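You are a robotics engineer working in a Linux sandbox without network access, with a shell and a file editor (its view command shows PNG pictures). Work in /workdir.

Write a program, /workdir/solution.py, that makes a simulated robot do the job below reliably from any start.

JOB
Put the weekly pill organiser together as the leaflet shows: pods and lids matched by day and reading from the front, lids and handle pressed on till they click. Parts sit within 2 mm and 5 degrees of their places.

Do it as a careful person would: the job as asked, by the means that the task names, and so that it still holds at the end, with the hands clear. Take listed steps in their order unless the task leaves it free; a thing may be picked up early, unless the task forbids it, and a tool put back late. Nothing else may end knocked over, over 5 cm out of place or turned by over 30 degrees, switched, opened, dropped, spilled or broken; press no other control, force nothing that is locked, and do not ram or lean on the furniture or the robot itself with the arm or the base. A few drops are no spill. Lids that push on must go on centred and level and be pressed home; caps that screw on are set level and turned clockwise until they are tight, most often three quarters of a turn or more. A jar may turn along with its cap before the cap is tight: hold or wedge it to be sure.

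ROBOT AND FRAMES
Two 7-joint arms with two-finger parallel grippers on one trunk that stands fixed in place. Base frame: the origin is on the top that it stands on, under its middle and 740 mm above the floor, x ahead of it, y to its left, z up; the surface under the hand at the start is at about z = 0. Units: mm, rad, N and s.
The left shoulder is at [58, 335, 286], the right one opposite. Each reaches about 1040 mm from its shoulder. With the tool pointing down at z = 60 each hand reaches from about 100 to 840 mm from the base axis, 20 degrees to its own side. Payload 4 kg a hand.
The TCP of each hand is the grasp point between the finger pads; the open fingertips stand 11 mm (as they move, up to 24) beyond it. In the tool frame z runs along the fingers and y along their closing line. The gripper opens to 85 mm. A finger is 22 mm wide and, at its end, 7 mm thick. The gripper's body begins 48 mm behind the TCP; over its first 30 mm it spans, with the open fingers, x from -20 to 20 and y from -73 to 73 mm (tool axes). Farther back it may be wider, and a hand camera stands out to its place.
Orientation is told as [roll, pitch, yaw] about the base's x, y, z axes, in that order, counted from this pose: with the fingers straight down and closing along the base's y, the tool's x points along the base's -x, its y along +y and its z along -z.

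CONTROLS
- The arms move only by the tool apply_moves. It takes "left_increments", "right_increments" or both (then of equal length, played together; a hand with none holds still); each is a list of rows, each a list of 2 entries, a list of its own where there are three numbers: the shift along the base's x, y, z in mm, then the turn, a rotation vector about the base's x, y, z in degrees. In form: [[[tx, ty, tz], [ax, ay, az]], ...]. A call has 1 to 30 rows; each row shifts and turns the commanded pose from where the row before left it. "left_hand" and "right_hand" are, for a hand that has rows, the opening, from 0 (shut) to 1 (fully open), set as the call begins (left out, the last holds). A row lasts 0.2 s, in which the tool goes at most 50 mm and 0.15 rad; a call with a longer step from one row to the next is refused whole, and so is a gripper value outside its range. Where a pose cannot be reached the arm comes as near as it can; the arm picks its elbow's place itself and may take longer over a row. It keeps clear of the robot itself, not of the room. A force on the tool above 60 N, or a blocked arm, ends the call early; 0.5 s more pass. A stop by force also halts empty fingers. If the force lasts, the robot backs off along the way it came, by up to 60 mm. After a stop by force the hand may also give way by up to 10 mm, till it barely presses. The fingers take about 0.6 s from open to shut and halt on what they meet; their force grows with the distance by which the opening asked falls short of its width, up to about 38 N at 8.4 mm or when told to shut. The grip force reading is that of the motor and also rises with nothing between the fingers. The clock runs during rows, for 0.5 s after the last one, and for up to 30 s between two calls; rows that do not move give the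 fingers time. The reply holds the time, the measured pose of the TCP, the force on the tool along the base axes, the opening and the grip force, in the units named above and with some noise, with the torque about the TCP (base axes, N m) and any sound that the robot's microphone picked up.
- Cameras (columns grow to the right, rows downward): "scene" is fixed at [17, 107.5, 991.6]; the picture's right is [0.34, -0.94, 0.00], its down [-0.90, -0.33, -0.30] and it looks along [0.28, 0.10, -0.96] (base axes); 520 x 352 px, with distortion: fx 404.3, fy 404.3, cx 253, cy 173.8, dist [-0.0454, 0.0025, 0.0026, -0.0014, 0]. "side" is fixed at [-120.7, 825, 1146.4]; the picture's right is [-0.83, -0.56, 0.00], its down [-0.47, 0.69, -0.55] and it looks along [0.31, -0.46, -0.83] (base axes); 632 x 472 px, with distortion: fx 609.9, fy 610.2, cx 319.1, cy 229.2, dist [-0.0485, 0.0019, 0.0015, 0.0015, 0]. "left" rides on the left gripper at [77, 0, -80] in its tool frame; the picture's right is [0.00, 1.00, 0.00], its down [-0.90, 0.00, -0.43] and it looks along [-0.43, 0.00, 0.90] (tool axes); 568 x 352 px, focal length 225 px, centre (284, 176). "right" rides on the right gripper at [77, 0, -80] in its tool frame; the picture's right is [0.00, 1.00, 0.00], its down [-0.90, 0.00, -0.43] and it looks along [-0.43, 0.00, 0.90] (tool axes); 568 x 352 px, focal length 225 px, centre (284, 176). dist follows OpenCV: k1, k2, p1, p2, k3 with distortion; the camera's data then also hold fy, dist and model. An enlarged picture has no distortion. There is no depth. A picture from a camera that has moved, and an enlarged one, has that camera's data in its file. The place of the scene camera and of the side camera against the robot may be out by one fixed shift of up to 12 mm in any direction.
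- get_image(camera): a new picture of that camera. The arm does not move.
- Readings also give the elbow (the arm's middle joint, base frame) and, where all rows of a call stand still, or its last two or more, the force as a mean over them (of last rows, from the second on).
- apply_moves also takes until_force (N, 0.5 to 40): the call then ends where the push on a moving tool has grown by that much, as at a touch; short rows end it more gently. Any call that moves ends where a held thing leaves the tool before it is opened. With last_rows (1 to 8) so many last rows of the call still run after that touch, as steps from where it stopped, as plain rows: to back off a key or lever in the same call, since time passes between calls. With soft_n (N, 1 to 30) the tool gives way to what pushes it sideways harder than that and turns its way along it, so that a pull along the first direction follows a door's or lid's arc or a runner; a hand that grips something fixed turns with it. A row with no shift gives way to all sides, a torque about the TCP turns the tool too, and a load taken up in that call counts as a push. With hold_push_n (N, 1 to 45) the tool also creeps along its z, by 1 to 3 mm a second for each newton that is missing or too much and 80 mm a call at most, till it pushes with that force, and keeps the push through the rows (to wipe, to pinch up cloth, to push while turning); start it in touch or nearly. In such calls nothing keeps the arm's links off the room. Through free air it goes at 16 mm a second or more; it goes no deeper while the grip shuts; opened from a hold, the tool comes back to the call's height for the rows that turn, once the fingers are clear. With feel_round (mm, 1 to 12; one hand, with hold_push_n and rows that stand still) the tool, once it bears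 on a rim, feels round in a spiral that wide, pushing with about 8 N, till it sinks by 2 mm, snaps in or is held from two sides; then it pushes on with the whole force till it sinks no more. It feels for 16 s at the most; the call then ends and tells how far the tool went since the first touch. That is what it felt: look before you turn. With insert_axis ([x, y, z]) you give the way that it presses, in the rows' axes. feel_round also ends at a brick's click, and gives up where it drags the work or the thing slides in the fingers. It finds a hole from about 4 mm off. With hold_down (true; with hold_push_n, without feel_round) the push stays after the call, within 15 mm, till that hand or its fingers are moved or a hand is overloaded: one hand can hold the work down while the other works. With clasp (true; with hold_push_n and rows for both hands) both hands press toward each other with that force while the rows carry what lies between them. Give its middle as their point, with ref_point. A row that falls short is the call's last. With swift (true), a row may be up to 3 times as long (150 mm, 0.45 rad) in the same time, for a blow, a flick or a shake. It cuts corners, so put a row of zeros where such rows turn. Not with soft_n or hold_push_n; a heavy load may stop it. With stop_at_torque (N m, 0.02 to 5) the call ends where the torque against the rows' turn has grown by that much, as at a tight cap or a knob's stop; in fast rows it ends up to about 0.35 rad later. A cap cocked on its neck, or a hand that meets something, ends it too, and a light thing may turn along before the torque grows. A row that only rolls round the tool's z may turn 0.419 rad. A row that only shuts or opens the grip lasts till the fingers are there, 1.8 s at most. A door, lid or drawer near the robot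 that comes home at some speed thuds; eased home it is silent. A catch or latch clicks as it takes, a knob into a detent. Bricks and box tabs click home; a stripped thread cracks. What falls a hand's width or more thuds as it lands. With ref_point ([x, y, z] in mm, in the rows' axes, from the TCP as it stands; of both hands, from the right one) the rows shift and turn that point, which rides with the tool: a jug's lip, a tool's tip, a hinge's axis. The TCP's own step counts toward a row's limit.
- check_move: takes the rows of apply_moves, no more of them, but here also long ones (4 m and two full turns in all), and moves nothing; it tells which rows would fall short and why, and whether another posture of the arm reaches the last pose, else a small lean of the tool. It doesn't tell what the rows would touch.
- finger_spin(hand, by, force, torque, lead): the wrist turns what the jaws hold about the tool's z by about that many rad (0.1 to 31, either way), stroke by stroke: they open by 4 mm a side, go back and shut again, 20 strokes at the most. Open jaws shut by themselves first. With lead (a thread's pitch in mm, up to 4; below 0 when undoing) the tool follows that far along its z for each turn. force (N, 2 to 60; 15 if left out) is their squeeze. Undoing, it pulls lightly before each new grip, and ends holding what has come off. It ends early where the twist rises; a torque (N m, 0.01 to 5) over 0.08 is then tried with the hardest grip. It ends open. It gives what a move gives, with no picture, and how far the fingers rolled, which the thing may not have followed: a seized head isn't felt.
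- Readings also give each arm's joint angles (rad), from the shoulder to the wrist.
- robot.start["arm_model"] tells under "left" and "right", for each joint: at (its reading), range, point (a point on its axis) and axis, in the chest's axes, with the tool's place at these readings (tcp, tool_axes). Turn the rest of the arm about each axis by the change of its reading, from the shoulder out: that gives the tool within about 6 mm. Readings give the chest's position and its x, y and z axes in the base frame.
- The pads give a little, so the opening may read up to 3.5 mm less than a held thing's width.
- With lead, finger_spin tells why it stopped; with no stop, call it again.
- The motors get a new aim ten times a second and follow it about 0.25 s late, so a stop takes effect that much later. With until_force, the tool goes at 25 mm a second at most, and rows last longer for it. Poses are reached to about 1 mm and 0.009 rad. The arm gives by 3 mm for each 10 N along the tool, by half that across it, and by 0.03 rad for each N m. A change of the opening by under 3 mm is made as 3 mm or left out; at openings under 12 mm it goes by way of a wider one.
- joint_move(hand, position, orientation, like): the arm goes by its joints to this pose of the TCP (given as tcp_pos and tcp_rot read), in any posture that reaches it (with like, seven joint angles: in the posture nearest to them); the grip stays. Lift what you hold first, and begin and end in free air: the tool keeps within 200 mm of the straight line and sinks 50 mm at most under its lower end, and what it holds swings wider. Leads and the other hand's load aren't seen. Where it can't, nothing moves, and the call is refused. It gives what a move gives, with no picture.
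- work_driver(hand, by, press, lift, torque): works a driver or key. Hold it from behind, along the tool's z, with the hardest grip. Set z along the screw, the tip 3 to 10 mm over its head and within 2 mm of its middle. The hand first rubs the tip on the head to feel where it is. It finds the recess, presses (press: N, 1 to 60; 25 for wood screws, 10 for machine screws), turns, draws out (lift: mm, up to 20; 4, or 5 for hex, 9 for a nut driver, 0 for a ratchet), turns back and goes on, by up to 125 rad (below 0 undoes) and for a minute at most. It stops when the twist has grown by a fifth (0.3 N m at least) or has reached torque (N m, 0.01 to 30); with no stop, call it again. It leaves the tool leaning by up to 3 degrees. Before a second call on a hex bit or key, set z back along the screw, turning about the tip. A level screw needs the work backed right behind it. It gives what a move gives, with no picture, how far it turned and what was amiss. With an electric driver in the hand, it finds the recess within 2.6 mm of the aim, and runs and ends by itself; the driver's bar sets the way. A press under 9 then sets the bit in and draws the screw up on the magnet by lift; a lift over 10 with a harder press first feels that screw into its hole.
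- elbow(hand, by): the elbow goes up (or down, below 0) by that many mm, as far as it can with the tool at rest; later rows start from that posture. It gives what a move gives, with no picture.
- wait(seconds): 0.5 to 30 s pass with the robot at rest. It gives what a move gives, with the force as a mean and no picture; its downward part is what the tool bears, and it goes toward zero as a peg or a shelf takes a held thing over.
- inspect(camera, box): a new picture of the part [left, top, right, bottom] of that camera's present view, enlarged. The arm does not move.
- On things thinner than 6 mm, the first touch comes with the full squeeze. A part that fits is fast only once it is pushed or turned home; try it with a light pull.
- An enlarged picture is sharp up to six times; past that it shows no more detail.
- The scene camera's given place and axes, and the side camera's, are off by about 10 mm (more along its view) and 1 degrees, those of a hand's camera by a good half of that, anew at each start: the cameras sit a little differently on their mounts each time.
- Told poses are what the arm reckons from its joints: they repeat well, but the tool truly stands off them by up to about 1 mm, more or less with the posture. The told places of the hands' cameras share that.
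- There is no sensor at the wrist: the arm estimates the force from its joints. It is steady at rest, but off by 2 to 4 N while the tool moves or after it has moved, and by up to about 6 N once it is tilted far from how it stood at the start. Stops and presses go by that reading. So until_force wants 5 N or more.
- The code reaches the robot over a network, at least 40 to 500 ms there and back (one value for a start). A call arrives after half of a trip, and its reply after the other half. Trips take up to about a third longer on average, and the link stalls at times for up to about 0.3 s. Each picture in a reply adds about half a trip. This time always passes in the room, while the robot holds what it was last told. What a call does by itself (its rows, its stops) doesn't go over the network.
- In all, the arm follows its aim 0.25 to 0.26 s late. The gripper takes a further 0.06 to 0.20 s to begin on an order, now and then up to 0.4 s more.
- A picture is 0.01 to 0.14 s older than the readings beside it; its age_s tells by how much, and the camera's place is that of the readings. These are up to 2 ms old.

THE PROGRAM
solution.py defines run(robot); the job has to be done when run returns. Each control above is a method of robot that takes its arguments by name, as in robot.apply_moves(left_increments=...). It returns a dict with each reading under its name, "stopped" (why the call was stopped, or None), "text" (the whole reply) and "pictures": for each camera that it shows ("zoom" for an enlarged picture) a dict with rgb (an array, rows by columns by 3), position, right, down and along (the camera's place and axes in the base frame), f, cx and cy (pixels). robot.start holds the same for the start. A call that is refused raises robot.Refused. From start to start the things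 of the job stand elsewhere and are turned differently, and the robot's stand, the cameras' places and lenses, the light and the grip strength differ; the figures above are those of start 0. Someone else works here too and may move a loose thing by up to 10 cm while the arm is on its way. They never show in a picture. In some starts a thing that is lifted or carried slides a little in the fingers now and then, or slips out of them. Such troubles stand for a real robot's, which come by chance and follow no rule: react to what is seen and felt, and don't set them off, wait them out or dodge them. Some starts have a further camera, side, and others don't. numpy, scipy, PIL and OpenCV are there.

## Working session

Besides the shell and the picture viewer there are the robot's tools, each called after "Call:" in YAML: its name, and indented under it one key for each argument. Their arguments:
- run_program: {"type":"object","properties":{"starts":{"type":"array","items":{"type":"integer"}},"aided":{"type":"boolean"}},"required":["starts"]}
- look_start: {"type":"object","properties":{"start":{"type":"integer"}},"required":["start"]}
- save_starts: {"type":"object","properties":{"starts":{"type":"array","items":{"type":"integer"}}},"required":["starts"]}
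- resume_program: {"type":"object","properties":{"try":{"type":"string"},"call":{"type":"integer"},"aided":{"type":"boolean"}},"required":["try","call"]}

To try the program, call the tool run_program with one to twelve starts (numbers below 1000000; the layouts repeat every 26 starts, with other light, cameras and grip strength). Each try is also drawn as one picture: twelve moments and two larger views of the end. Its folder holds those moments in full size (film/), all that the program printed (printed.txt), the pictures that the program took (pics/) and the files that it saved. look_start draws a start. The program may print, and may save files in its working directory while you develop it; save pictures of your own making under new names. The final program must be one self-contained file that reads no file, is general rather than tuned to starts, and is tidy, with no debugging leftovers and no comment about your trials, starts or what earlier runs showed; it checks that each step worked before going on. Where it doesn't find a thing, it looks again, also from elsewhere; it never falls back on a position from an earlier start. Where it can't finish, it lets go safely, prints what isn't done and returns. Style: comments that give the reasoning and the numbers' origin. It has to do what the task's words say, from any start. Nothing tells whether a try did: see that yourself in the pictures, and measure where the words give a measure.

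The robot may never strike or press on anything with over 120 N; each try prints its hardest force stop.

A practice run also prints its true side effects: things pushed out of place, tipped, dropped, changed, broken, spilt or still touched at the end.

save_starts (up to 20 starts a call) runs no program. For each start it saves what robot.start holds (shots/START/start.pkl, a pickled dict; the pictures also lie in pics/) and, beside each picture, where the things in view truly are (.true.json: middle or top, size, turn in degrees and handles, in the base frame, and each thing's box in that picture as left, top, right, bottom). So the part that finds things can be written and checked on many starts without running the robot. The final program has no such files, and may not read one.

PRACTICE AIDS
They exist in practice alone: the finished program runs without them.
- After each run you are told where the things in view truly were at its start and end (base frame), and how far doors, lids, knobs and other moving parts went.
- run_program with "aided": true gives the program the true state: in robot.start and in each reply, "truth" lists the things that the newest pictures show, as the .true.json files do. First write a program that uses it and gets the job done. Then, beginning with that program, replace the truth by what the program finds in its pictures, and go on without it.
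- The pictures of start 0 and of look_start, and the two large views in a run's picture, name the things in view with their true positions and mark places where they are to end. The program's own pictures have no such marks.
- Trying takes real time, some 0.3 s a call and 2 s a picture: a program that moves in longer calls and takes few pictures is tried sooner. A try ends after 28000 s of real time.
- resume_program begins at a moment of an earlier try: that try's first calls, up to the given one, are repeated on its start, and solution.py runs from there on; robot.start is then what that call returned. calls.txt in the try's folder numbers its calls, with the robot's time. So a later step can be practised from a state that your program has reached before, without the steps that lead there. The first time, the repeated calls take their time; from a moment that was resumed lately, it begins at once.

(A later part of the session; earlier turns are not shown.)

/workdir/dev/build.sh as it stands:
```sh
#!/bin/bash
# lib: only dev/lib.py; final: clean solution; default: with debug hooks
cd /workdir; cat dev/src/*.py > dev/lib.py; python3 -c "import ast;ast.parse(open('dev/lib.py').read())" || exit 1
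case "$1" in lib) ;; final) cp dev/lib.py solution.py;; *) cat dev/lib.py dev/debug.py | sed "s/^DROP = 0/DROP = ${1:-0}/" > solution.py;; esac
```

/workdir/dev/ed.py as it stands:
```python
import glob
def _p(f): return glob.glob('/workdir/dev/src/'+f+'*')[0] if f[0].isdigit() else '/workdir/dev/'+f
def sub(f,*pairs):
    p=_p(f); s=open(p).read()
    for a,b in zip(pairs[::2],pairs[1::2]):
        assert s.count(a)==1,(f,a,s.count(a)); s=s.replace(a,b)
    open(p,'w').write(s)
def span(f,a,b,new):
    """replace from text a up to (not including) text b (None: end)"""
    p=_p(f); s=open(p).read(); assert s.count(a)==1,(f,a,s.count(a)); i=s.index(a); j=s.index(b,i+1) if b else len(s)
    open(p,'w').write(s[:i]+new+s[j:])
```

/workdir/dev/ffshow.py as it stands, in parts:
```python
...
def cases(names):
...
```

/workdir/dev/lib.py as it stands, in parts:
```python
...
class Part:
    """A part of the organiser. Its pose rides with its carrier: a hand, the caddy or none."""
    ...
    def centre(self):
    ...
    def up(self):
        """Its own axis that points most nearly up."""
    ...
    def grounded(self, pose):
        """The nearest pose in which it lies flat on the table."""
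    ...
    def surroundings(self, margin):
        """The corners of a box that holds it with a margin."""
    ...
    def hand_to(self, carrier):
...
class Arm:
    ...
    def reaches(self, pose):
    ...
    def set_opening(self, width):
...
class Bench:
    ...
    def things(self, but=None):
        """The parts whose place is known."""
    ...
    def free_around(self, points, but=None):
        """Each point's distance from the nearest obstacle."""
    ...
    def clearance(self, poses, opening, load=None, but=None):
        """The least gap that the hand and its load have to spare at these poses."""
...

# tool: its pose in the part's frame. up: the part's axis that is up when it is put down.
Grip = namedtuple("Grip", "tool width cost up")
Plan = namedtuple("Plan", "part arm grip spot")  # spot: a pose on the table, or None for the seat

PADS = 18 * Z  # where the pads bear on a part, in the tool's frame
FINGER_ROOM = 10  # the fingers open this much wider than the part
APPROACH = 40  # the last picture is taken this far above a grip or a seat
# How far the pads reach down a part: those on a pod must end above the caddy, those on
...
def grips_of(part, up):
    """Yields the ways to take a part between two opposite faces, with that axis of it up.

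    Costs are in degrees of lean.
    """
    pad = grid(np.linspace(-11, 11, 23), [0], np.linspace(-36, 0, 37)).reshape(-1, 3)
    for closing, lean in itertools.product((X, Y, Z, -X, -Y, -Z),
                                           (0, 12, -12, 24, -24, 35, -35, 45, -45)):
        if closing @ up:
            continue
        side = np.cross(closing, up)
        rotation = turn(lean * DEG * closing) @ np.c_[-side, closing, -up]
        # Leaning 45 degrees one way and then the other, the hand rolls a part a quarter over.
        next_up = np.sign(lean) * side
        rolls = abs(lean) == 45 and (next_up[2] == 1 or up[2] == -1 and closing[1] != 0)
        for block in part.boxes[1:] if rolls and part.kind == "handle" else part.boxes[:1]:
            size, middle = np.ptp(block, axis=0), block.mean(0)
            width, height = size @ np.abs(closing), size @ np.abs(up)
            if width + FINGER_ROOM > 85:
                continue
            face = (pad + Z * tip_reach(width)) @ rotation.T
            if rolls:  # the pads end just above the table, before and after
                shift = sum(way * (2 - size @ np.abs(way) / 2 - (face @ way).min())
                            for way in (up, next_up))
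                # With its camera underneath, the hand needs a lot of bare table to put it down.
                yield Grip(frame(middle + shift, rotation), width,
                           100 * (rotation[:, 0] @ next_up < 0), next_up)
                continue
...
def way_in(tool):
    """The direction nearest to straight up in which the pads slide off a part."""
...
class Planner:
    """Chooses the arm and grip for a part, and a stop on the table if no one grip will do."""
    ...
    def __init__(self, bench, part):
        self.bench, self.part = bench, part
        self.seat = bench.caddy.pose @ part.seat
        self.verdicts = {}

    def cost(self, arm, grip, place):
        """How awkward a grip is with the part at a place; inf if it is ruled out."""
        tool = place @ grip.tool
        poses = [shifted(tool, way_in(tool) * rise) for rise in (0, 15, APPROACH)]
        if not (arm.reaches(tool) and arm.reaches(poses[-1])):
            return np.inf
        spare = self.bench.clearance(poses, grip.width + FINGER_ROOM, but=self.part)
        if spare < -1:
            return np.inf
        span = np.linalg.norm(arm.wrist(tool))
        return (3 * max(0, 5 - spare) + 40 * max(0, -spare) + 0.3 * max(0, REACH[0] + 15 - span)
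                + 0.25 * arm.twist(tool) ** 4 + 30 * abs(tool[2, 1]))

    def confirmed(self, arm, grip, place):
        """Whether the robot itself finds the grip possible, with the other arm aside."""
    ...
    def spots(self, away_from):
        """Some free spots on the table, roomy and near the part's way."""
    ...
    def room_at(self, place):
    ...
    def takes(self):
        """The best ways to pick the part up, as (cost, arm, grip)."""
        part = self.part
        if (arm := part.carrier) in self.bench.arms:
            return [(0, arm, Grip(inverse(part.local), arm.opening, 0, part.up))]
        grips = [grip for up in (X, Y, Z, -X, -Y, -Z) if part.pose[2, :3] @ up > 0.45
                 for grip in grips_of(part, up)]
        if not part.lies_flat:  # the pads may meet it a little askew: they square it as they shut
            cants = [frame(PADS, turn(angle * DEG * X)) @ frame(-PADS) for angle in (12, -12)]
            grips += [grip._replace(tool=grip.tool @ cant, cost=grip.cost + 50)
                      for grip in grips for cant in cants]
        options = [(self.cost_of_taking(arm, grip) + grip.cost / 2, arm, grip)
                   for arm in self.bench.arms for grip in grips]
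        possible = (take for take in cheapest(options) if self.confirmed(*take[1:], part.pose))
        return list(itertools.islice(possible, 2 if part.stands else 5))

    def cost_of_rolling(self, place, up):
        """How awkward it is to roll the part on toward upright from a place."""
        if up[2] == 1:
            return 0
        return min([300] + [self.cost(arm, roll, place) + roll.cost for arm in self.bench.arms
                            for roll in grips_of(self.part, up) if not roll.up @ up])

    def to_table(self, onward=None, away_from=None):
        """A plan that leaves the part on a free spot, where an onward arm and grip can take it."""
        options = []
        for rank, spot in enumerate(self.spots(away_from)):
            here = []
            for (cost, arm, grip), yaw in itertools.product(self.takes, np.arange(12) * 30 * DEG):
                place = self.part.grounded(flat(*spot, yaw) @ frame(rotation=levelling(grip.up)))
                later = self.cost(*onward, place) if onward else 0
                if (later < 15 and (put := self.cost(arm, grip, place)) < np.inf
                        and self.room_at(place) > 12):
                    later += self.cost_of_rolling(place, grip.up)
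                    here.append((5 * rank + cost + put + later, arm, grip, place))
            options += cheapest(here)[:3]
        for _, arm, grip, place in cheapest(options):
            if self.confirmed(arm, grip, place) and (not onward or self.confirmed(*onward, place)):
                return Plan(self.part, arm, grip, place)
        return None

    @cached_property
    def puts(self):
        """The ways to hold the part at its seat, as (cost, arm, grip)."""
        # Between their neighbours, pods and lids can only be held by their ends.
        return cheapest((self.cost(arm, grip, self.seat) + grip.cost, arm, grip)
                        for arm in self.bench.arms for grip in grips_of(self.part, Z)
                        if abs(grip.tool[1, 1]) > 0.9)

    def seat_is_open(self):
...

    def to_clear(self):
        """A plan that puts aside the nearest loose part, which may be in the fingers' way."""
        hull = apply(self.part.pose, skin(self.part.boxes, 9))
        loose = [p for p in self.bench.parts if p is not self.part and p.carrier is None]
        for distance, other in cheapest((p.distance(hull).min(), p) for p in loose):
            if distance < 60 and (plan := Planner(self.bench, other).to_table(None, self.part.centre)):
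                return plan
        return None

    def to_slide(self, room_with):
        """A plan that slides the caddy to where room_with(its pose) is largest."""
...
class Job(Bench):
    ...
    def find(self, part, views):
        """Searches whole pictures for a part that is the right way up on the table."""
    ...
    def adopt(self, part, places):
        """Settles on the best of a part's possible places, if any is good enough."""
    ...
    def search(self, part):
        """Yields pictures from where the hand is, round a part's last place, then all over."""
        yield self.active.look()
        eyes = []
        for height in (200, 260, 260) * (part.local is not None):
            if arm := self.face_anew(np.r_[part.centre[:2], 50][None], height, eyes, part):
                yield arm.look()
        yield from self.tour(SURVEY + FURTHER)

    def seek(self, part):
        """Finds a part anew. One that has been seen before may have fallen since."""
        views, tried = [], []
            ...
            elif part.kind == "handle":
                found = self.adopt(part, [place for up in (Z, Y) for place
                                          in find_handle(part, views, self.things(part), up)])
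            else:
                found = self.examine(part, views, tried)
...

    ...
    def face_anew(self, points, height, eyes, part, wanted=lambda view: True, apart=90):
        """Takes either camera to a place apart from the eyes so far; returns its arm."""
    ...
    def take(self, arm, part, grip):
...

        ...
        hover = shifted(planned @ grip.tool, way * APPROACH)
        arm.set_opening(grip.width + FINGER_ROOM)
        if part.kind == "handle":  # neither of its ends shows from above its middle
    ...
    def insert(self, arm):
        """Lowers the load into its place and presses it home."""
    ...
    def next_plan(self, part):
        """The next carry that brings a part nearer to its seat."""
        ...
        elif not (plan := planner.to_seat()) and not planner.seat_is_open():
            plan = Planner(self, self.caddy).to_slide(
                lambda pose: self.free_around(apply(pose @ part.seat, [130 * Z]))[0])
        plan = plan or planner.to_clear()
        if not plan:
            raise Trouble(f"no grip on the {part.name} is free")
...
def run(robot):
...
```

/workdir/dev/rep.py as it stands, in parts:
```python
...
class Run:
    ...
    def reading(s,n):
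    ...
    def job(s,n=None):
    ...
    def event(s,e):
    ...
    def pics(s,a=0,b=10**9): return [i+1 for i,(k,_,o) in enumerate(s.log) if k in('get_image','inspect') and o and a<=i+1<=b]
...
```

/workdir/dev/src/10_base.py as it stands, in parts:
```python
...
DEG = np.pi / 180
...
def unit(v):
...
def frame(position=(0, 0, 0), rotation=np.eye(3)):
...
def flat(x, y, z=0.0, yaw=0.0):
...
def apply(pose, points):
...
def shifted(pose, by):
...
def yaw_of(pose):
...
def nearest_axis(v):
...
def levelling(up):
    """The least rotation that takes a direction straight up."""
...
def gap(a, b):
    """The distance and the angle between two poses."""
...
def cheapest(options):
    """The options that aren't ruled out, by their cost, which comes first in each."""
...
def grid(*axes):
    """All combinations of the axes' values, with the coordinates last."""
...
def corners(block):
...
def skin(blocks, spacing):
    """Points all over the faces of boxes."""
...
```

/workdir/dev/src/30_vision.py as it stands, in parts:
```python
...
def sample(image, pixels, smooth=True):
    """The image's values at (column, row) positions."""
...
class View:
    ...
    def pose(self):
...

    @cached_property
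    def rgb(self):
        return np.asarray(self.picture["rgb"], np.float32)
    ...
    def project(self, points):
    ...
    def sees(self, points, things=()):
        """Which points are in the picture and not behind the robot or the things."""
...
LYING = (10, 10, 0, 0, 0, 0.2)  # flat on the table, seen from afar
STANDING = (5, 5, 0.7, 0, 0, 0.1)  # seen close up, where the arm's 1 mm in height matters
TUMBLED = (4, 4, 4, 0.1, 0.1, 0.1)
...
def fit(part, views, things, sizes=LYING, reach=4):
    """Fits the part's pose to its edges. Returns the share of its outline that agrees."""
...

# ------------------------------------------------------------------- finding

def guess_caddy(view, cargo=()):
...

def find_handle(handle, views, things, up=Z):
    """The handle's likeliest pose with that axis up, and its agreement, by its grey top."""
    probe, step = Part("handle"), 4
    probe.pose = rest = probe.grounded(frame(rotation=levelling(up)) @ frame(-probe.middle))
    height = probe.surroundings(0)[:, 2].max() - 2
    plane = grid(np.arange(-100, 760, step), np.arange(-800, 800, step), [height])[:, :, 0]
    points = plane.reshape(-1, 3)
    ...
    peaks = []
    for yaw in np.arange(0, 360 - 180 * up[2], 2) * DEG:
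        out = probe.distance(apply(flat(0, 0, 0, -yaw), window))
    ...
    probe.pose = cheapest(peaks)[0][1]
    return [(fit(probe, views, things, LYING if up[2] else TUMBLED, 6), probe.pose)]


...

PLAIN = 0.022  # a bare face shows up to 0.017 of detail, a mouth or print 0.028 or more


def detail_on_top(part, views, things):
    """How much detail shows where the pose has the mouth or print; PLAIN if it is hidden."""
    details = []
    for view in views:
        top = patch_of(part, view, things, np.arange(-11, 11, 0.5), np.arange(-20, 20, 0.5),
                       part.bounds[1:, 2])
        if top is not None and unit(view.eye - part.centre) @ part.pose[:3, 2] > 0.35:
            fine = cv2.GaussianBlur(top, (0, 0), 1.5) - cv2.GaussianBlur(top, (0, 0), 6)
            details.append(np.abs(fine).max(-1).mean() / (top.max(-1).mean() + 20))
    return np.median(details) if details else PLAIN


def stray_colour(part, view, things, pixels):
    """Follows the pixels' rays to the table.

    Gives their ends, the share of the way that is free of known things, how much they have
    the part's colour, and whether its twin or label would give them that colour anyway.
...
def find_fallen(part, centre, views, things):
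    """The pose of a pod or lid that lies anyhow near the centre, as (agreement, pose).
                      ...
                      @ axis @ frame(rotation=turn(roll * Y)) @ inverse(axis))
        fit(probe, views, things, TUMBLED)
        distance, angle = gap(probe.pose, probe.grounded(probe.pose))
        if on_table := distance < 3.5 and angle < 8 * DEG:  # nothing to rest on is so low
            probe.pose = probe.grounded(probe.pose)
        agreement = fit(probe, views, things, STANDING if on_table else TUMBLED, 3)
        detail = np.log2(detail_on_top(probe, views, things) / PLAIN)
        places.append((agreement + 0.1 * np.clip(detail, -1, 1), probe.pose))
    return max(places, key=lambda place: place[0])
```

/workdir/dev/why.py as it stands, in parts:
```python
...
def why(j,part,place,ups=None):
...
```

View /workdir/dev/a.png

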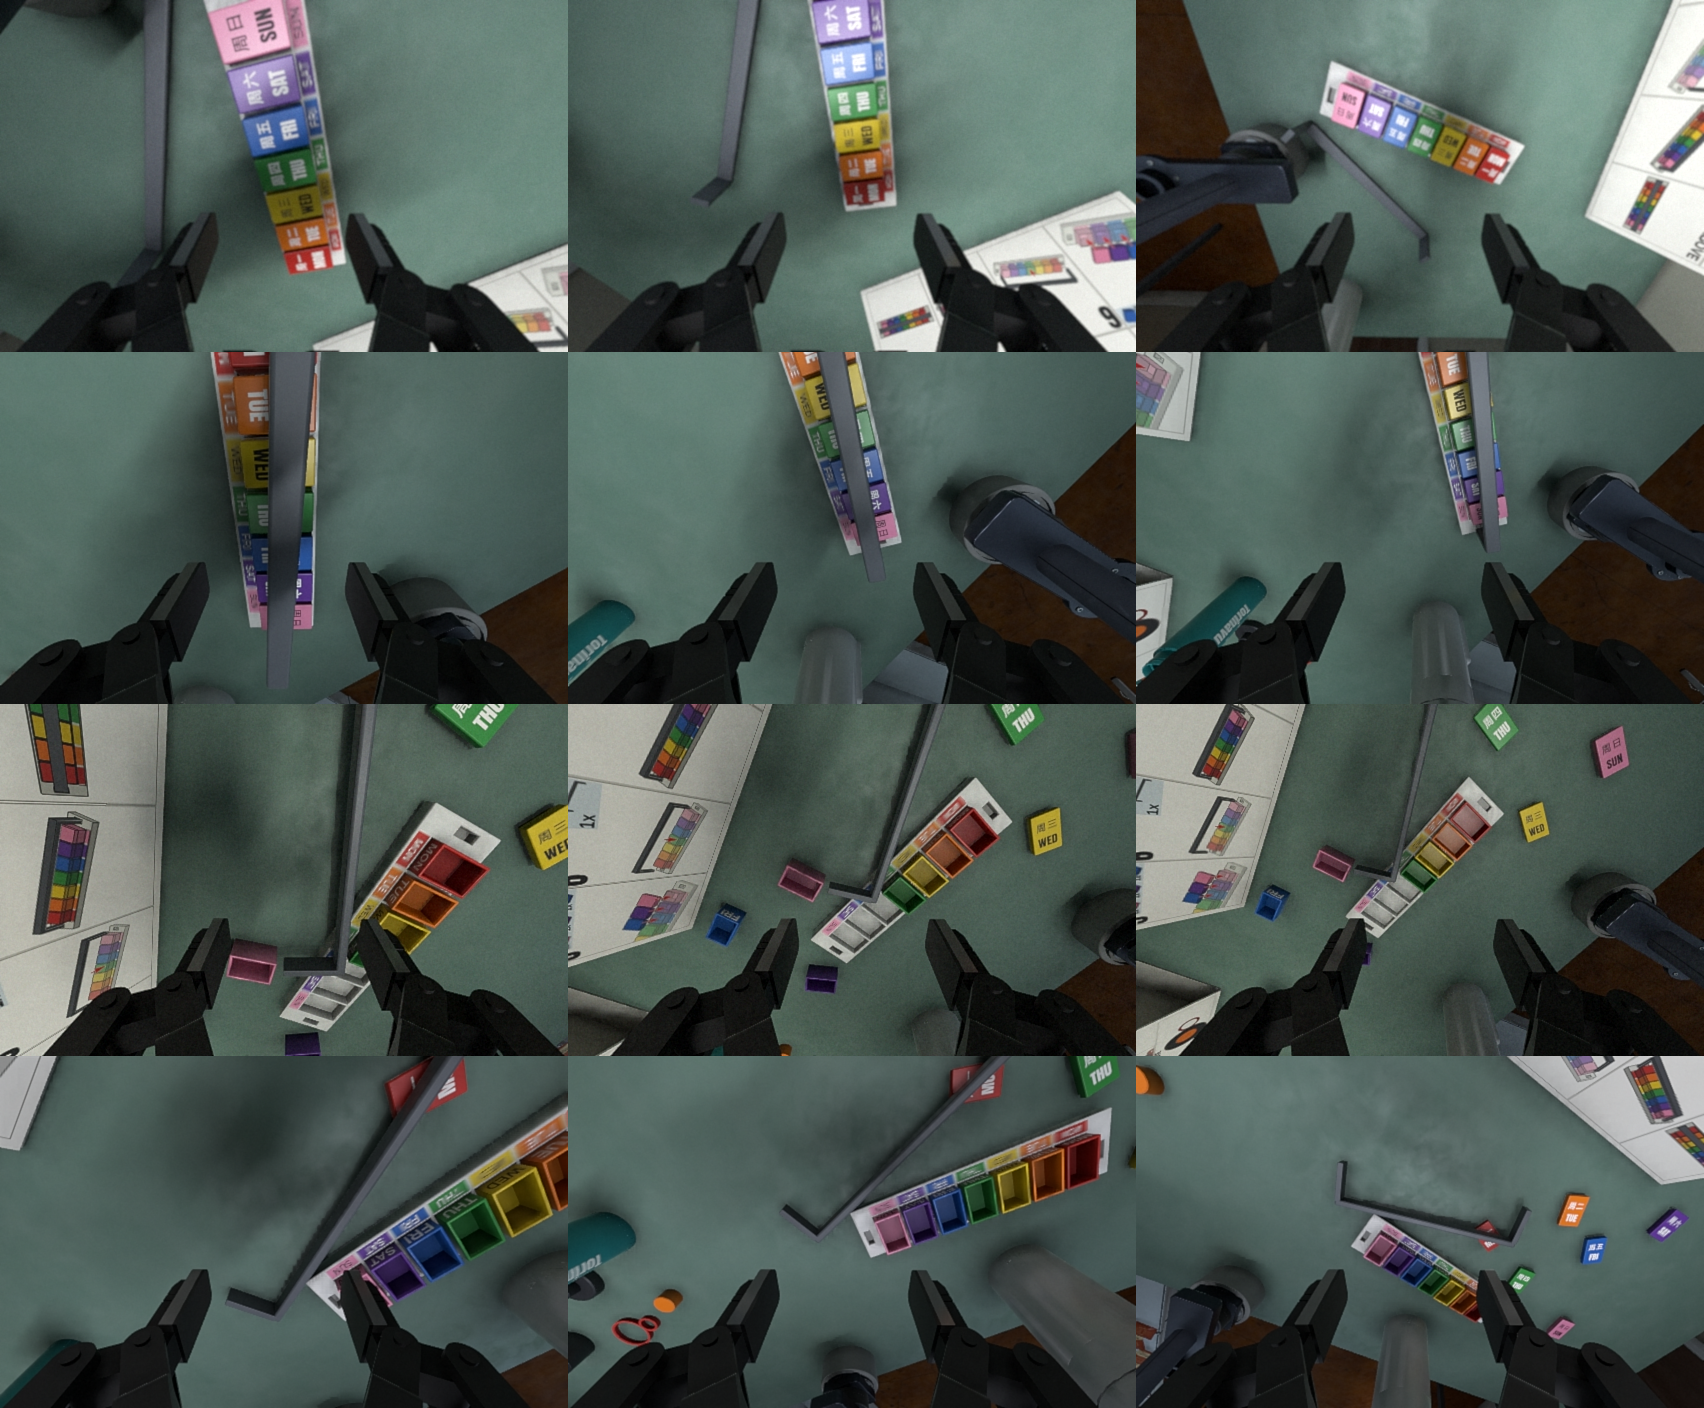

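```bash
cd /workdir/dev; python3 ffshow.py 014_start11:301 014_start12:118,850,933 014_start15:487,1174,1226 014_start9:636
```

```text
(no output)
```

View /workdir/dev/a.png

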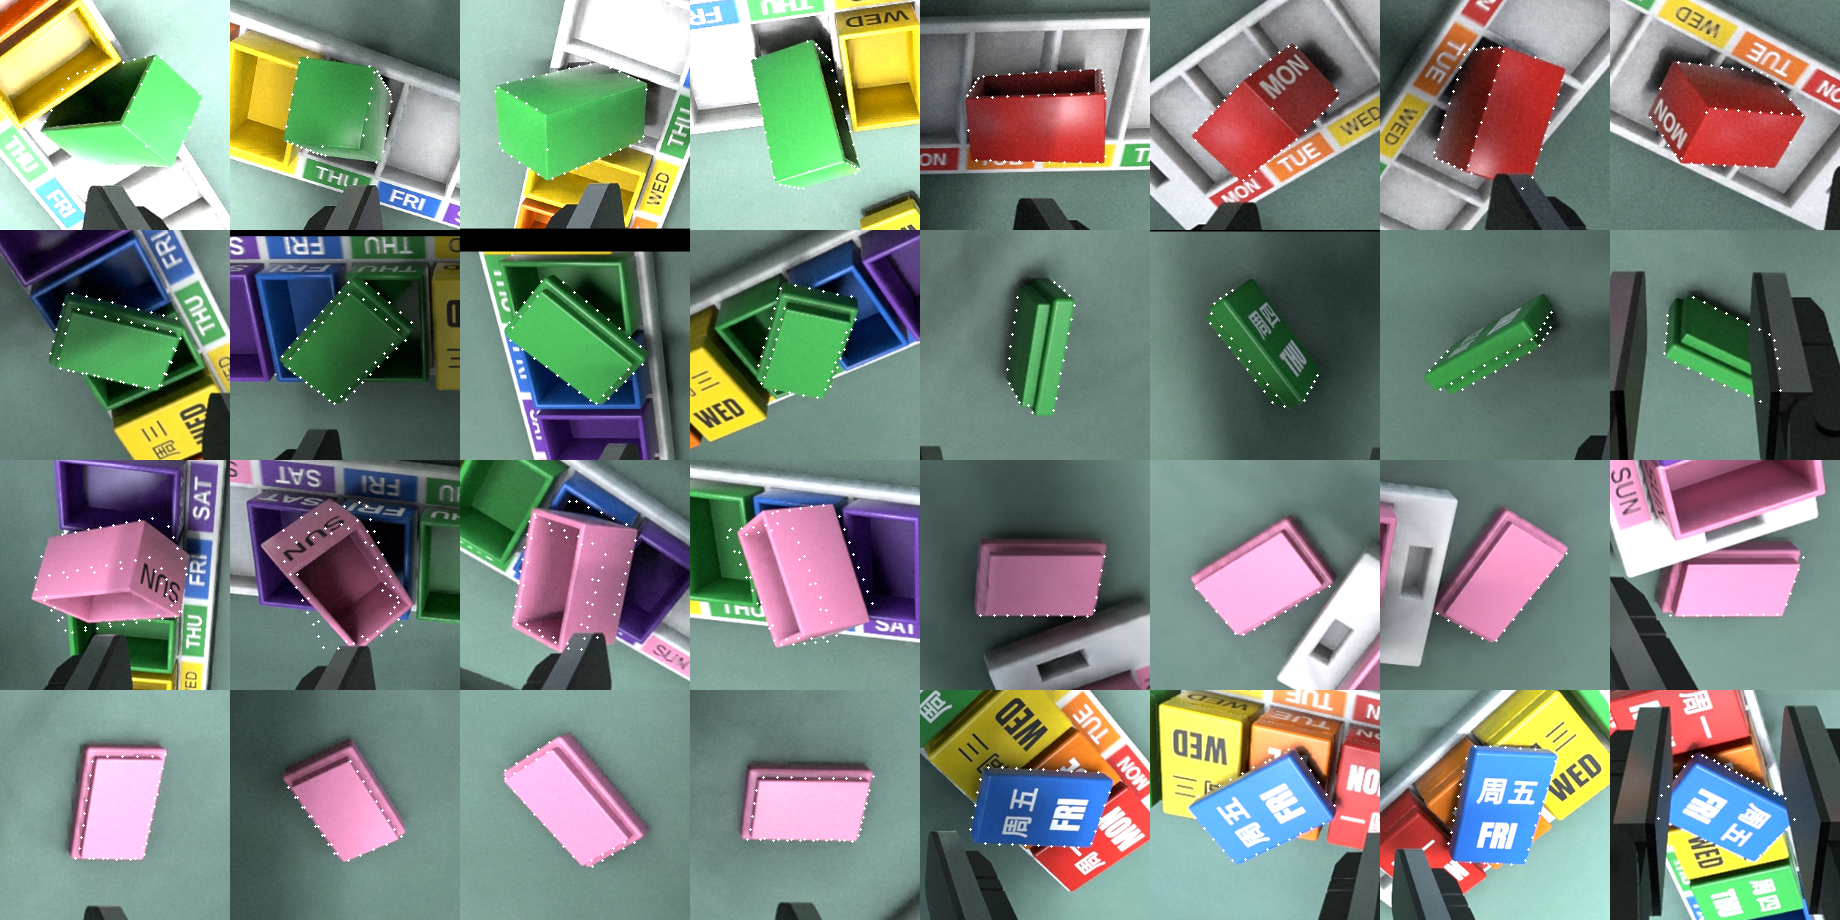

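```bash
cd /workdir/dev; cat > /tmp/e.py <<'EOF'
from ed import *
span('30','PLAIN = 0.022','def stray_colour','''PLAIN = 0.022  # a bare face shows up to 0.017 of detail, a mouth or print 0.028 or more


def detail_on_top(part, views, things):
    """How much detail shows where the pose has the mouth or print; PLAIN if it is hidden."""
    half = part.bounds[1] - (1.5 if part.kind == "pod" else 5)  # with a pod's rim, without a plug's
    points = apply(part.pose, grid(*(np.arange(-h, h, 0.5) for h in half[:2]), part.bounds[1:, 2]))
    points, details = points[:, :, 0], []
    for view in views:
        seen = view.sees(points.reshape(-1, 3), [t for t in things if t is not part])
        seen = ndimage.binary_erosion(seen.reshape(points.shape[:2]), iterations=8, border_value=1)
        if seen.mean() > 0.25 and unit(view.eye - points.mean((0, 1))) @ part.pose[:3, 2] > 0.25:
            top = sample(view.rgb, view.project(points))
            fine = cv2.GaussianBlur(top, (0, 0), 1.5) - cv2.GaussianBlur(top, (0, 0), 6)
            details.append(np.abs(fine[seen]).max(1).mean() / (top[seen].max(1).mean() + 20))
    return np.median(details) if details else PLAIN


''')
sub('30','''        fit(probe, views, things, TUMBLED)
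        distance, angle = gap(probe.pose, probe.grounded(probe.pose))
        if on_table := distance < 3.5 and angle < 8 * DEG:  # nothing to rest on is so low
            probe.pose = probe.grounded(probe.pose)
        agreement = fit(probe, views, things, STANDING if on_table else TUMBLED, 3)
''','''        agreement = fit_fallen(probe, views, things, 4)
''','''# ------------------------------------------------------------------- finding
''','''def fit_fallen(part, views, things, reach):
    """As fit, for a part that may lie flat on the table or rest on something else."""
    fit(part, views, things, TUMBLED, reach)
    on_table = part.grounded(part.pose)
    lift = (apply(part.pose, corners(part.bounds)) - apply(on_table, corners(part.bounds)))[:, 2]
    if lift.max() > 7 or lift.mean() > 3.5:  # the lowest thing to rest on is a bay's floor, at 5 mm
        return fit(part, views, things, TUMBLED, 3)
    part.pose = on_table
    return fit(part, views, things, LYING, 3)


# ------------------------------------------------------------------- finding
''','''def find_handle(handle, views, things, up=Z):
    """The handle's likeliest pose with that axis up, and its agreement, by its grey top."""
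    probe, step = Part("handle"), 4
    probe.pose = rest = probe.grounded(frame(rotation=levelling(up)) @ frame(-probe.middle))
    height = probe.surroundings(0)[:, 2].max() - 2
''','''def guess_handle(views, up=Z, lift=0):
    """A handle, with that axis up and so far off the table, where its grey bar shows best."""
    probe, step = Part("handle"), 4
    rest = probe.grounded(frame(rotation=levelling(up)) @ frame(-probe.middle))
    probe.pose = rest = shifted(rest, lift * Z)
    height = apply(rest, probe.boxes[0])[:, 2].max() - 2
''','np.arange(0, 360 - 180 * up[2], 2)','np.arange(0, 180 if up[2] else 360, 2)',
'''    return [(fit(probe, views, things, LYING if up[2] else TUMBLED, 6), probe.pose)]
''','''    return probe


def find_handle(handle, views, things):
    """Places of the handle, as (agreement, pose). Once it has been seen, it may have fallen."""
    if handle.local is None:
        probe = guess_handle(views)
        return [(fit(probe, views, things, reach=6), probe.pose)]
    # It may rest on the table, on the caddy or on the lids.
    probes = [guess_handle(views, up, lift) for up in (Z, Y, -Z) for lift in (0, 17, 38)]
    return [(fit_fallen(probe, views, things, 6), probe.pose) for probe in probes]
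''')
sub('70','''                found = self.adopt(part, [place for up in (Z, Y) for place
                                          in find_handle(part, views, self.things(part), up)])
''','''                found = self.find(part, views)
''','''            plan = Planner(self, self.caddy).to_slide(
                lambda pose: self.free_around(apply(pose @ part.seat, [130 * Z]))[0])
        plan = plan or planner.to_clear()
''','''            plan = planner.to_clear(planner.seat) or Planner(self, self.caddy).to_slide(
                lambda pose: self.free_around(apply(pose @ part.seat, [130 * Z]))[0])
        plan = plan or planner.to_clear(part.pose)
''','arm.set_opening(grip.width + FINGER_ROOM)','arm.set_opening(grip.width + grip.room)')
sub('65','''Grip = namedtuple("Grip", "tool width cost up")
Plan = namedtuple("Plan", "part arm grip spot")  # spot: a pose on the table, or None for the seat

PADS = 18 * Z  # where the pads bear on a part, in the tool's frame
FINGER_ROOM = 10  # the fingers open this much wider than the part
''','''Grip = namedtuple("Grip", "tool width cost up room", defaults=[FINGER_ROOM])
Plan = namedtuple("Plan", "part arm grip spot")  # spot: a pose on the table, or None for the seat

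PADS = 18 * Z  # where the pads bear on a part, in the tool's frame
''','''# tool: its pose''','''FINGER_ROOM = 10  # the fingers open this much wider than the part, or half that in a tight spot
# tool: its pose''','''            if width + FINGER_ROOM > 85:
''','''            if width + FINGER_ROOM > 85 or part.kind == "lid" and closing[2]:  # not on its plug
''','''(next_up[2] == 1 or up[2] == -1 and closing[1] != 0)''','''(next_up[2] == 1 or up[2] == -1 and closing @ longest != 0)''',
'''    pad = grid(np.linspace(-11''','''    longest = nearest_axis(np.ptp(part.bounds, axis=0))
    pad = grid(np.linspace(-11''',
'grip.width + FINGER_ROOM, but=self.part','grip.width + grip.room, but=self.part',
'''                      for grip in grips for cant in cants]
''','''                      for grip in grips for cant in cants]
        else:
            grips += [grip._replace(room=FINGER_ROOM / 2, cost=grip.cost + 50) for grip in grips]
''','''    def to_clear(self):
        """A plan that puts aside the nearest loose part, which may be in the fingers' way."""
        hull = apply(self.part.pose, skin(self.part.boxes, 9))
''','''    def to_clear(self, place):
        """A plan that puts aside the loose part nearest to a place, out of the fingers' way."""
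        hull = apply(place, skin(self.part.boxes, 9))
''','to_table(None, self.part.centre)','to_table(None, place[:3, 3])')
span('65','    def cost_of_rolling','    @cached_property\n    def puts','''    def to_table(self, onward=None, away_from=None):
        """A plan that leaves the part on a free spot, where an onward arm and grip can take it.

        One that won't be upright yet goes where it can be rolled on.
        """
        options = []
        for rank, spot in enumerate(self.spots(away_from)):
            here = []
            for (cost, arm, grip), yaw in itertools.product(self.takes, np.arange(12) * 30 * DEG):
                place = self.part.grounded(flat(*spot, yaw) @ frame(rotation=levelling(grip.up)))
                if onward and self.cost(*onward, place) > 15 or self.room_at(place) < 12:
                    continue
                cost += 5 * rank + self.cost(arm, grip, place)
                ways = [onward or (arm, grip)]
                if grip.up[2] < 1 and cost < np.inf:
                    ways = [(other, roll) for roll in grips_of(self.part, grip.up)
                            if not roll.up @ grip.up for other in self.bench.arms]
                here += [(cost + self.cost(*way, place) + way[1].cost, arm, grip, way, place)
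                         for way in ways]
            options += cheapest(here)[:3]
        for _, arm, grip, way, place in cheapest(options):
            if self.confirmed(arm, grip, place) and self.confirmed(*way, place):
                return Plan(self.part, arm, grip, place)
        return None

''')
sub('65','''        tool = place @ grip.tool
        poses = [shifted(tool, way_in(tool) * rise) for rise in (0, 15, APPROACH)]
        if not (arm.reaches(tool) and arm.reaches(poses[-1])):
            return np.inf
        spare = self.bench.clearance(poses, grip.width + grip.room, but=self.part)
        if spare < -1:
''','''        tool = place @ grip.tool
        poses = [shifted(tool, way_in(tool) * rise) for rise in (0, 15, APPROACH)]
        if not (arm.reaches(tool) and arm.reaches(poses[-1])):
            return np.inf
        if (key := (tool.tobytes(), grip.room)) not in self.gaps:
            self.gaps[key] = self.bench.clearance(poses, grip.width + grip.room, but=self.part)
        if (spare := self.gaps[key]) < -1:
''','self.verdicts = {}','self.gaps, self.verdicts = {}, {}')
EOF
PYTHONPATH=. python3 /tmp/e.py; ./build.sh lib; cat > fftest.py <<'EOF'
from ffshow import *
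D=[]; dd=lib.detail_on_top; ffn=lib.fit_fallen
def d2(p,v,t): x=dd(p,v,t); D[-1].append(round(float(x),3)); return x
def f2(*a): x=ffn(*a); D.append([round(float(x),2)]); return x
lib.detail_on_top=d2; lib.fit_fallen=f2
for name,c,part,V,P in cases(sys.argv[1:]):
    D.clear(); a,part.pose=find_fallen(part,c['centre'],V,P)
    print(name,c['views'][-1],part.name,[((part.centre-x['centre']).round().tolist(),x['tilt']) for x in c['truth']],round(a,2),round(np.arccos(np.clip(part.pose[2,2],-1,1))/DEG),'flipped' if part.pose[:3,2]@c['pose'][:3,2]<0 else '',sorted(D)[::-1][:3])
EOF
(python3 fftest.py 013_start0 013_start4 013_start6 014_start7 014_start9 > /tmp/a.txt & python3 fftest.py 014_start11 014_start12 014_start15 014_start21; wait; cat /tmp/a.txt)
```

```text
014_start11 234 WED pod [([-0.0, 1.0, 0.0], 0)] 1.06 0  [[0.96, 0.067], [0.94, 0.022], [0.45, 0.064]]
014_start11 301 THU pod [([-1.0, 0.0, 0.0], 90)] 1.0 90 flipped [[0.9, 0.108], [0.9, 0.012], [0.41, 0.042]]
014_start11 392 THU pod [] 0.95 180  [[0.95, 0.022], [0.67, 0.013], [0.45, 0.033]]
014_start11 513 FRI pod [([-1.0, -0.0, 1.0], 23)] 1.06 24  [[0.96, 0.087], [0.95, 0.022], [0.67, 0.05]]
014_start11 765 FRI lid [([-0.0, 1.0, -1.0], 0)] 0.97 0  [[0.87, 0.143], [0.56, 0.022]]
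014_start12 118 MON pod [([-2.0, 1.0, 0.0], 94)] 1.04 94 flipped [[0.94, 0.071], [0.94, 0.018], [0.65, 0.022]]
014_start12 196 MON pod [] 0.96 180  [[0.96, 0.022], [0.67, 0.011], [0.25, 0.065]]
014_start12 346 TUE pod [([-1.0, 0.0, -0.0], 0)] 1.06 0  [[0.96, 0.085], [0.95, 0.022], [0.4, 0.063]]
014_start12 440 THU pod [([0.0, 0.0, 0.0], 29)] 1.05 29  [[0.95, 0.089], [0.93, 0.022], [0.64, 0.022]]
014_start12 569 SAT pod [([1.0, 0.0, 0.0], 0)] 1.01 0  [[0.91, 0.1], [0.89, 0.022], [0.61, 0.06]]
014_start12 696 FRI lid [([0.0, 0.0, -1.0], 0)] 1.02 0  [[0.92, 0.131], [0.68, 0.022]]
014_start12 737 TUE lid [([-1.0, 0.0, -0.0], 0)] 1.03 1  [[0.93, 0.132], [0.67, 0.022]]
014_start12 850 THU lid [([0.0, 1.0, -0.0], 180)] 0.75 179  [[0.81, 0.012], [0.75, 0.022]]
014_start12 933 THU lid [([0.0, 0.0, 0.0], 90)] 0.9 90  [[0.8, 0.155], [0.43, 0.072]]
014_start12 983 THU lid [([0.0, 1.0, 0.0], 90)] 0.89 90  [[0.79, 0.156], [0.43, 0.074]]
014_start12 1032 THU lid [([0.0, 0.0, -0.0], 90)] 0.9 90  [[0.8, 0.156], [0.42, 0.073]]
014_start15 171 TUE pod [([-0.0, -1.0, -0.0], 90)] 1.05 90  [[0.95, 0.06], [0.95, 0.019], [0.56, 0.022]]
014_start15 300 WED pod [([-1.0, 0.0, 0.0], 0)] 1.06 1  [[0.96, 0.095], [0.95, 0.022], [0.68, 0.068]]
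014_start15 487 SUN pod [([-0.0, -0.0, -1.0], 40)] 0.44 15  [[0.36, 0.022], [0.34, 0.063], [0.31, 0.022]]
014_start15 502 SUN pod [([-0.0, -0.0, -0.0], 40)] 1.02 40  [[0.92, 0.085], [0.92, 0.022], [0.54, 0.024]]
014_start15 599 MON lid [([1.0, -2.0, -1.0], 0)] 0.99 0  [[0.89, 0.126], [0.62, 0.022]]
014_start15 811 TUE lid [([-0.0, -2.0, -0.0], 0)] 0.99 0  [[0.89, 0.123], [0.69, 0.022]]
014_start15 949 THU lid [([-0.0, -2.0, -0.0], 0)] 1.03 0  [[0.93, 0.139], [0.69, 0.022]]
014_start15 1046 SAT lid [([-0.0, -1.0, -1.0], 180)] 0.8 180  [[0.8, 0.022], [0.42, 0.004]]
014_start15 1174 SUN lid [([-0.0, -1.0, -0.0], 180)] 0.72 180 flipped [[0.72, 0.022], [0.37, 0.003]]
014_start15 1226 SUN lid [] 0.65 180  [[0.65, 0.022], [0.27, 0.003]]
014_start21 120 MON pod [([-1.0, -0.0, 0.0], 0)] 1.06 0  [[0.96, 0.092], [0.91, 0.022], [0.58, 0.043]]
014_start21 212 TUE pod [([1.0, 0.0, 0.0], 0)] 1.04 1  [[0.94, 0.072], [0.93, 0.022], [0.6, 0.079]]
013_start0 237 WED pod [([-0.0, 1.0, 0.0], 53)] 0.86 55  [[0.76, 0.058], [0.76, 0.022], [0.46, 0.022]]
013_start4 166 TUE pod [([0.0, -0.0, 0.0], 90)] 1.05 90  [[0.95, 0.106], [0.95, 0.011], [0.49, 0.036]]
013_start4 181 TUE pod [([0.0, -1.0, -0.0], 90)] 1.04 90 flipped [[0.94, 0.091], [0.94, 0.022], [0.59, 0.04]]
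013_start4 278 TUE pod [([2.0, -0.0, 0.0], 90)] 1.03 90  [[0.93, 0.096], [0.93, 0.01], [0.5, 0.034]]
013_start4 325 SUN pod [([2.0, -1.0, 0.0], 0)] 1.03 0  [[0.93, 0.075], [0.87, 0.022], [0.42, 0.077]]
013_start4 340 SUN pod [([2.0, -0.0, 0.0], 0)] 0.91 0  [[0.81, 0.076], [0.78, 0.022], [0.39, 0.069]]
013_start6 137 MON pod [([-1.0, -0.0, 0.0], 0)] 1.02 0  [[0.92, 0.094], [0.87, 0.022], [0.38, 0.083]]
013_start6 241 TUE pod [([0.0, 0.0, 0.0], 0)] 1.06 0  [[0.96, 0.071], [0.94, 0.022], [0.33, 0.068]]
013_start6 256 TUE pod [([-0.0, 0.0, 0.0], 0)] 1.05 0  [[0.95, 0.084], [0.93, 0.022], [0.41, 0.051]]
013_start6 272 TUE pod [([0.0, 1.0, -0.0], 0)] 1.07 0  [[0.97, 0.083], [0.96, 0.022], [0.39, 0.067]]
013_start6 358 WED pod [([1.0, -1.0, -0.0], 26)] 1.05 26  [[0.95, 0.065], [0.93, 0.022], [0.56, 0.047]]
013_start6 443 THU pod [([-0.0, -0.0, 0.0], 180)] 0.95 180  [[0.95, 0.022], [0.66, 0.013], [0.42, 0.055]]
013_start6 458 THU pod [([0.0, -0.0, 0.0], 180)] 0.94 180  [[0.94, 0.022], [0.67, 0.018], [0.36, 0.051]]
013_start6 474 THU pod [([0.0, -0.0, 0.0], 180)] 0.97 180  [[0.97, 0.022], [0.67, 0.012], [0.38, 0.063]]
013_start6 498 THU pod [([0.0, -0.0, 0.0], 180)] 0.96 180  [[0.96, 0.022], [0.67, 0.013], [0.35, 0.064]]
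014_start7 145 TUE pod [([2.0, -0.0, 0.0], 0)] 1.08 0  [[0.98, 0.086], [0.97, 0.022], [0.31, 0.076]]
014_start7 301 SAT pod [([2.0, 0.0, -0.0], 180)] 0.97 180  [[0.97, 0.022], [0.66, 0.012], [0.39, 0.065]]
014_start9 208 THU pod [([-1.0, 2.0, 0.0], 25)] 0.94 25  [[0.84, 0.09], [0.82, 0.022], [0.66, 0.026]]
014_start9 306 FRI pod [([-0.0, 1.0, 0.0], 0)] 1.01 1  [[0.91, 0.094], [0.89, 0.022], [0.64, 0.083]]
014_start9 487 TUE lid [([-1.0, 1.0, -1.0], 0)] 0.96 1  [[0.86, 0.143], [0.56, 0.022]]
014_start9 636 FRI lid [([-1.0, 2.0, -1.0], 0)] 0.82 0  [[0.72, 0.137], [0.55, 0.022]]
```

```bash
cd /workdir/dev; cat > /tmp/e.py <<'EOF'
from ed import *
sub('30','PLAIN = 0.022  # a bare face shows up to 0.017 of detail, a mouth or print 0.028 or more','PLAIN = 0.03  # a bare face shows up to 0.02 of detail, a mouth or print 0.05 or more',
'np.clip(detail, -1, 1)','np.clip(detail, -2, 1)','    return fit(part, views, things, LYING, 3)\n','    return fit(part, views, things, STANDING, 2)\n')
EOF
PYTHONPATH=. python3 /tmp/e.py; ./build.sh lib; python3 fftest.py 014_start15:1046,1174,1226 014_start12:850,933 013_start4:340 > /tmp/a.txt & cat > /tmp/q3.py <<'EOF'
import sys; sys.path.insert(0,'/workdir/dev')
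from why import *
import collections
D=collections.defaultdict(list)
for nm in ['011_start8']+[f'012_start{s}' for s in (1,3,10,14,18,21)]+['014_start9','014_start7']:
    r=Run(nm)
    for e in r.ev:
        if e['day'] is not None and e['sizes']==STANDING and e['ok'] and r.log[e['views'][0][0]-1][0]=='inspect':
            me,P,V=r.event(e); me.pose=e['after']; D[me.kind].append(round(float(detail_on_top(me,V,P)),3))
for k in sorted(D): print(k,sorted(D[k])[:12])
for nm in ('014_start11','014_start9','014_start21','014_start15'):
    r=Run(nm)
    n=[i+1 for i,(k,a,o) in enumerate(r.log) if k=='apply_moves' and any(abs(a.get(h+'_hand',0)-70/85)<1e-4 for h in('left','right')) and min(r.reading(i)[h+'_width'] for h in ('left','right'))<22][0]
    N=r.pics(n)[:4]; print(nm,n)
    V=[r.view(k) for k in N[:3]]; j=r.job(n); h=j.parts[-1]; t=time.time()
    F=sorted(find_handle(h,V,j.things(h)),key=lambda p:-p[0])
    for a,T in F[:3]: print('  ',round(a,2),apply(T,h.middle),round(yaw_of(T)/DEG),T[2,:3])
    print([ (t['centre'],t['yaw'],t['tilt']) for t in r.log[N[1]-1][2]['truth'] if t['name']=='caddy handle'],round(time.time()-t))
    h.pose=F[0][1]; j.engage=lambda a:None; j.active=j.arms[0]
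    for p in j.parts[:-1]:
        if gap(p.pose,j.caddy.pose@p.seat)[0]<3: p.hand_to(j.caddy)
    for k in range(5):
        try: pl=j.next_plan(h)
        except Trouble as e: print(e); break
        print('   plan',pl.part.name,h.up,pl.arm.name,pl.grip[1:],pl.spot is None or pl.spot[:3,3])
        if pl.spot is None: break
        pl.part.pose=pl.spot
EOF
python3 /tmp/q3.py | sed 's/np.float64//g; s/np\.//g'; wait; cat /tmp/a.txt
```

```text
lid [0.069, 0.077, 0.087, 0.088, 0.088, 0.091, 0.091, 0.092, 0.092, 0.094, 0.095, 0.096]
pod [0.053, 0.054, 0.059, 0.06, 0.061, 0.061, 0.062, 0.063, 0.064, 0.064, 0.069, 0.069]
014_start11 880
   0.91 [149.24 -57.35  33.01] -50 [ 0. -0. -1.]
   0.86 [150.66 -55.93  36.75] -51 [-0.03  0.02 -1.  ]
   0.85 [152.73 -54.71  39.78] -51 [-0.04  0.06 -1.  ]
[([151.0, -57.0, 32.0], -50.0, 180)] 19
   plan handle [ 0. -0. -1.] left ((8.0), int64(0), array([-0., -1., -0.]), 10) [ 345. -210.   10.]
   plan handle [ 0. -1.  0.] right ((8.0), int64(0), array([-0., -0.,  1.]), 10) [ 345. -210.    0.]
   plan handle [0. 0. 1.] left ((20.0), (0.0), array([0., 0., 1.]), 10) True
014_start9 755
   0.73 [185.16  36.76  43.48] 132 [ 0.01 -0.24  0.97]
   0.71 [194.71  26.16  46.99] 132 [-0.04 -0.21  0.98]
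   0.58 [178.17  42.    46.07] 132 [-0.04 -0.16  0.99]
[([200.0, 12.0, 49.0], -48.0, 0)] 16
   plan handle [ 0. -0.  1.] left ((20.0), (0.0), array([0., 0., 1.]), 10) [270. 105.   0.]
   plan handle [0. 0. 1.] left ((20.0), (0.0), array([0., 0., 1.]), 10) True
014_start21 491
   0.94 [394.19   9.14  26.78] -75 [-0.01  1.   -0.03]
   0.91 [395.91   8.19  31.39] -74 [0.01 1.   0.02]
   0.9 [396.03   8.11  31.86] -74 [0.01 1.   0.01]
[([394.0, 8.0, 25.0], -74.0, 90)] 13
   plan handle [-0.  1. -0.] right ((8.0), int64(0), array([-0., -0.,  1.]), 10) [150.  90.   0.]
   plan handle [0. 0. 1.] left ((20.0), (0.0), array([0., 0., 1.]), 10) True
014_start15 641
   0.9 [ 328.67 -226.43   18.8 ] -73 [ 0.06  1.   -0.02]
   0.81 [ 326.2  -226.87   10.86] -74 [-0.  1.  0.]
   0.7 [ 296.8  -253.26   46.03] -74 [ 0.03 -0.09 -1.  ]
[([328.0, -226.0, 18.0], -73.0, 90)] 15
   plan handle [ 0.  1. -0.] left ((8.0), int64(100), array([0., 0., 1.]), 10) [375. -45.   0.]
   plan handle [0. 0. 1.] left ((20.0), (0.0), array([0., 0., 1.]), 10) True
014_start15 1046 SAT lid [([-0.0, -1.0, -1.0], 180)] 0.8 180  [[0.8, 0.03], [0.53, 0.005]]
014_start15 1174 SUN lid [([-0.0, -1.0, -0.0], 180)] 0.73 180 flipped [[0.73, 0.03], [0.38, 0.002]]
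014_start15 1226 SUN lid [] 0.76 180  [[0.76, 0.03], [0.71, 0.004]]
014_start12 850 THU lid [([0.0, 1.0, -0.0], 180)] 0.75 179  [[0.81, 0.012], [0.75, 0.03]]
014_start12 933 THU lid [([0.0, 0.0, -0.0], 90)] 0.9 90  [[0.8, 0.156], [0.43, 0.072]]
013_start4 340 SUN pod [([2.0, -0.0, 1.0], 0)] 1.06 0  [[0.96, 0.078], [0.96, 0.03], [0.5, 0.064]]
```

```bash
cd /workdir/dev; cat > /tmp/e.py <<'EOF'
from ed import *
sub('70','''            if arm := self.face_anew(np.r_[part.centre[:2], 50][None], height, eyes, part):
''','''            over = part.surroundings(0) * (1, 1, 0) + 50 * Z  # above the lids, which would hide it
            if arm := self.face_anew(over, height, eyes, part, apart=130):
''')
EOF
PYTHONPATH=. python3 /tmp/e.py; ./build.sh; cp -r src src_015
```

```text
(no output)
```

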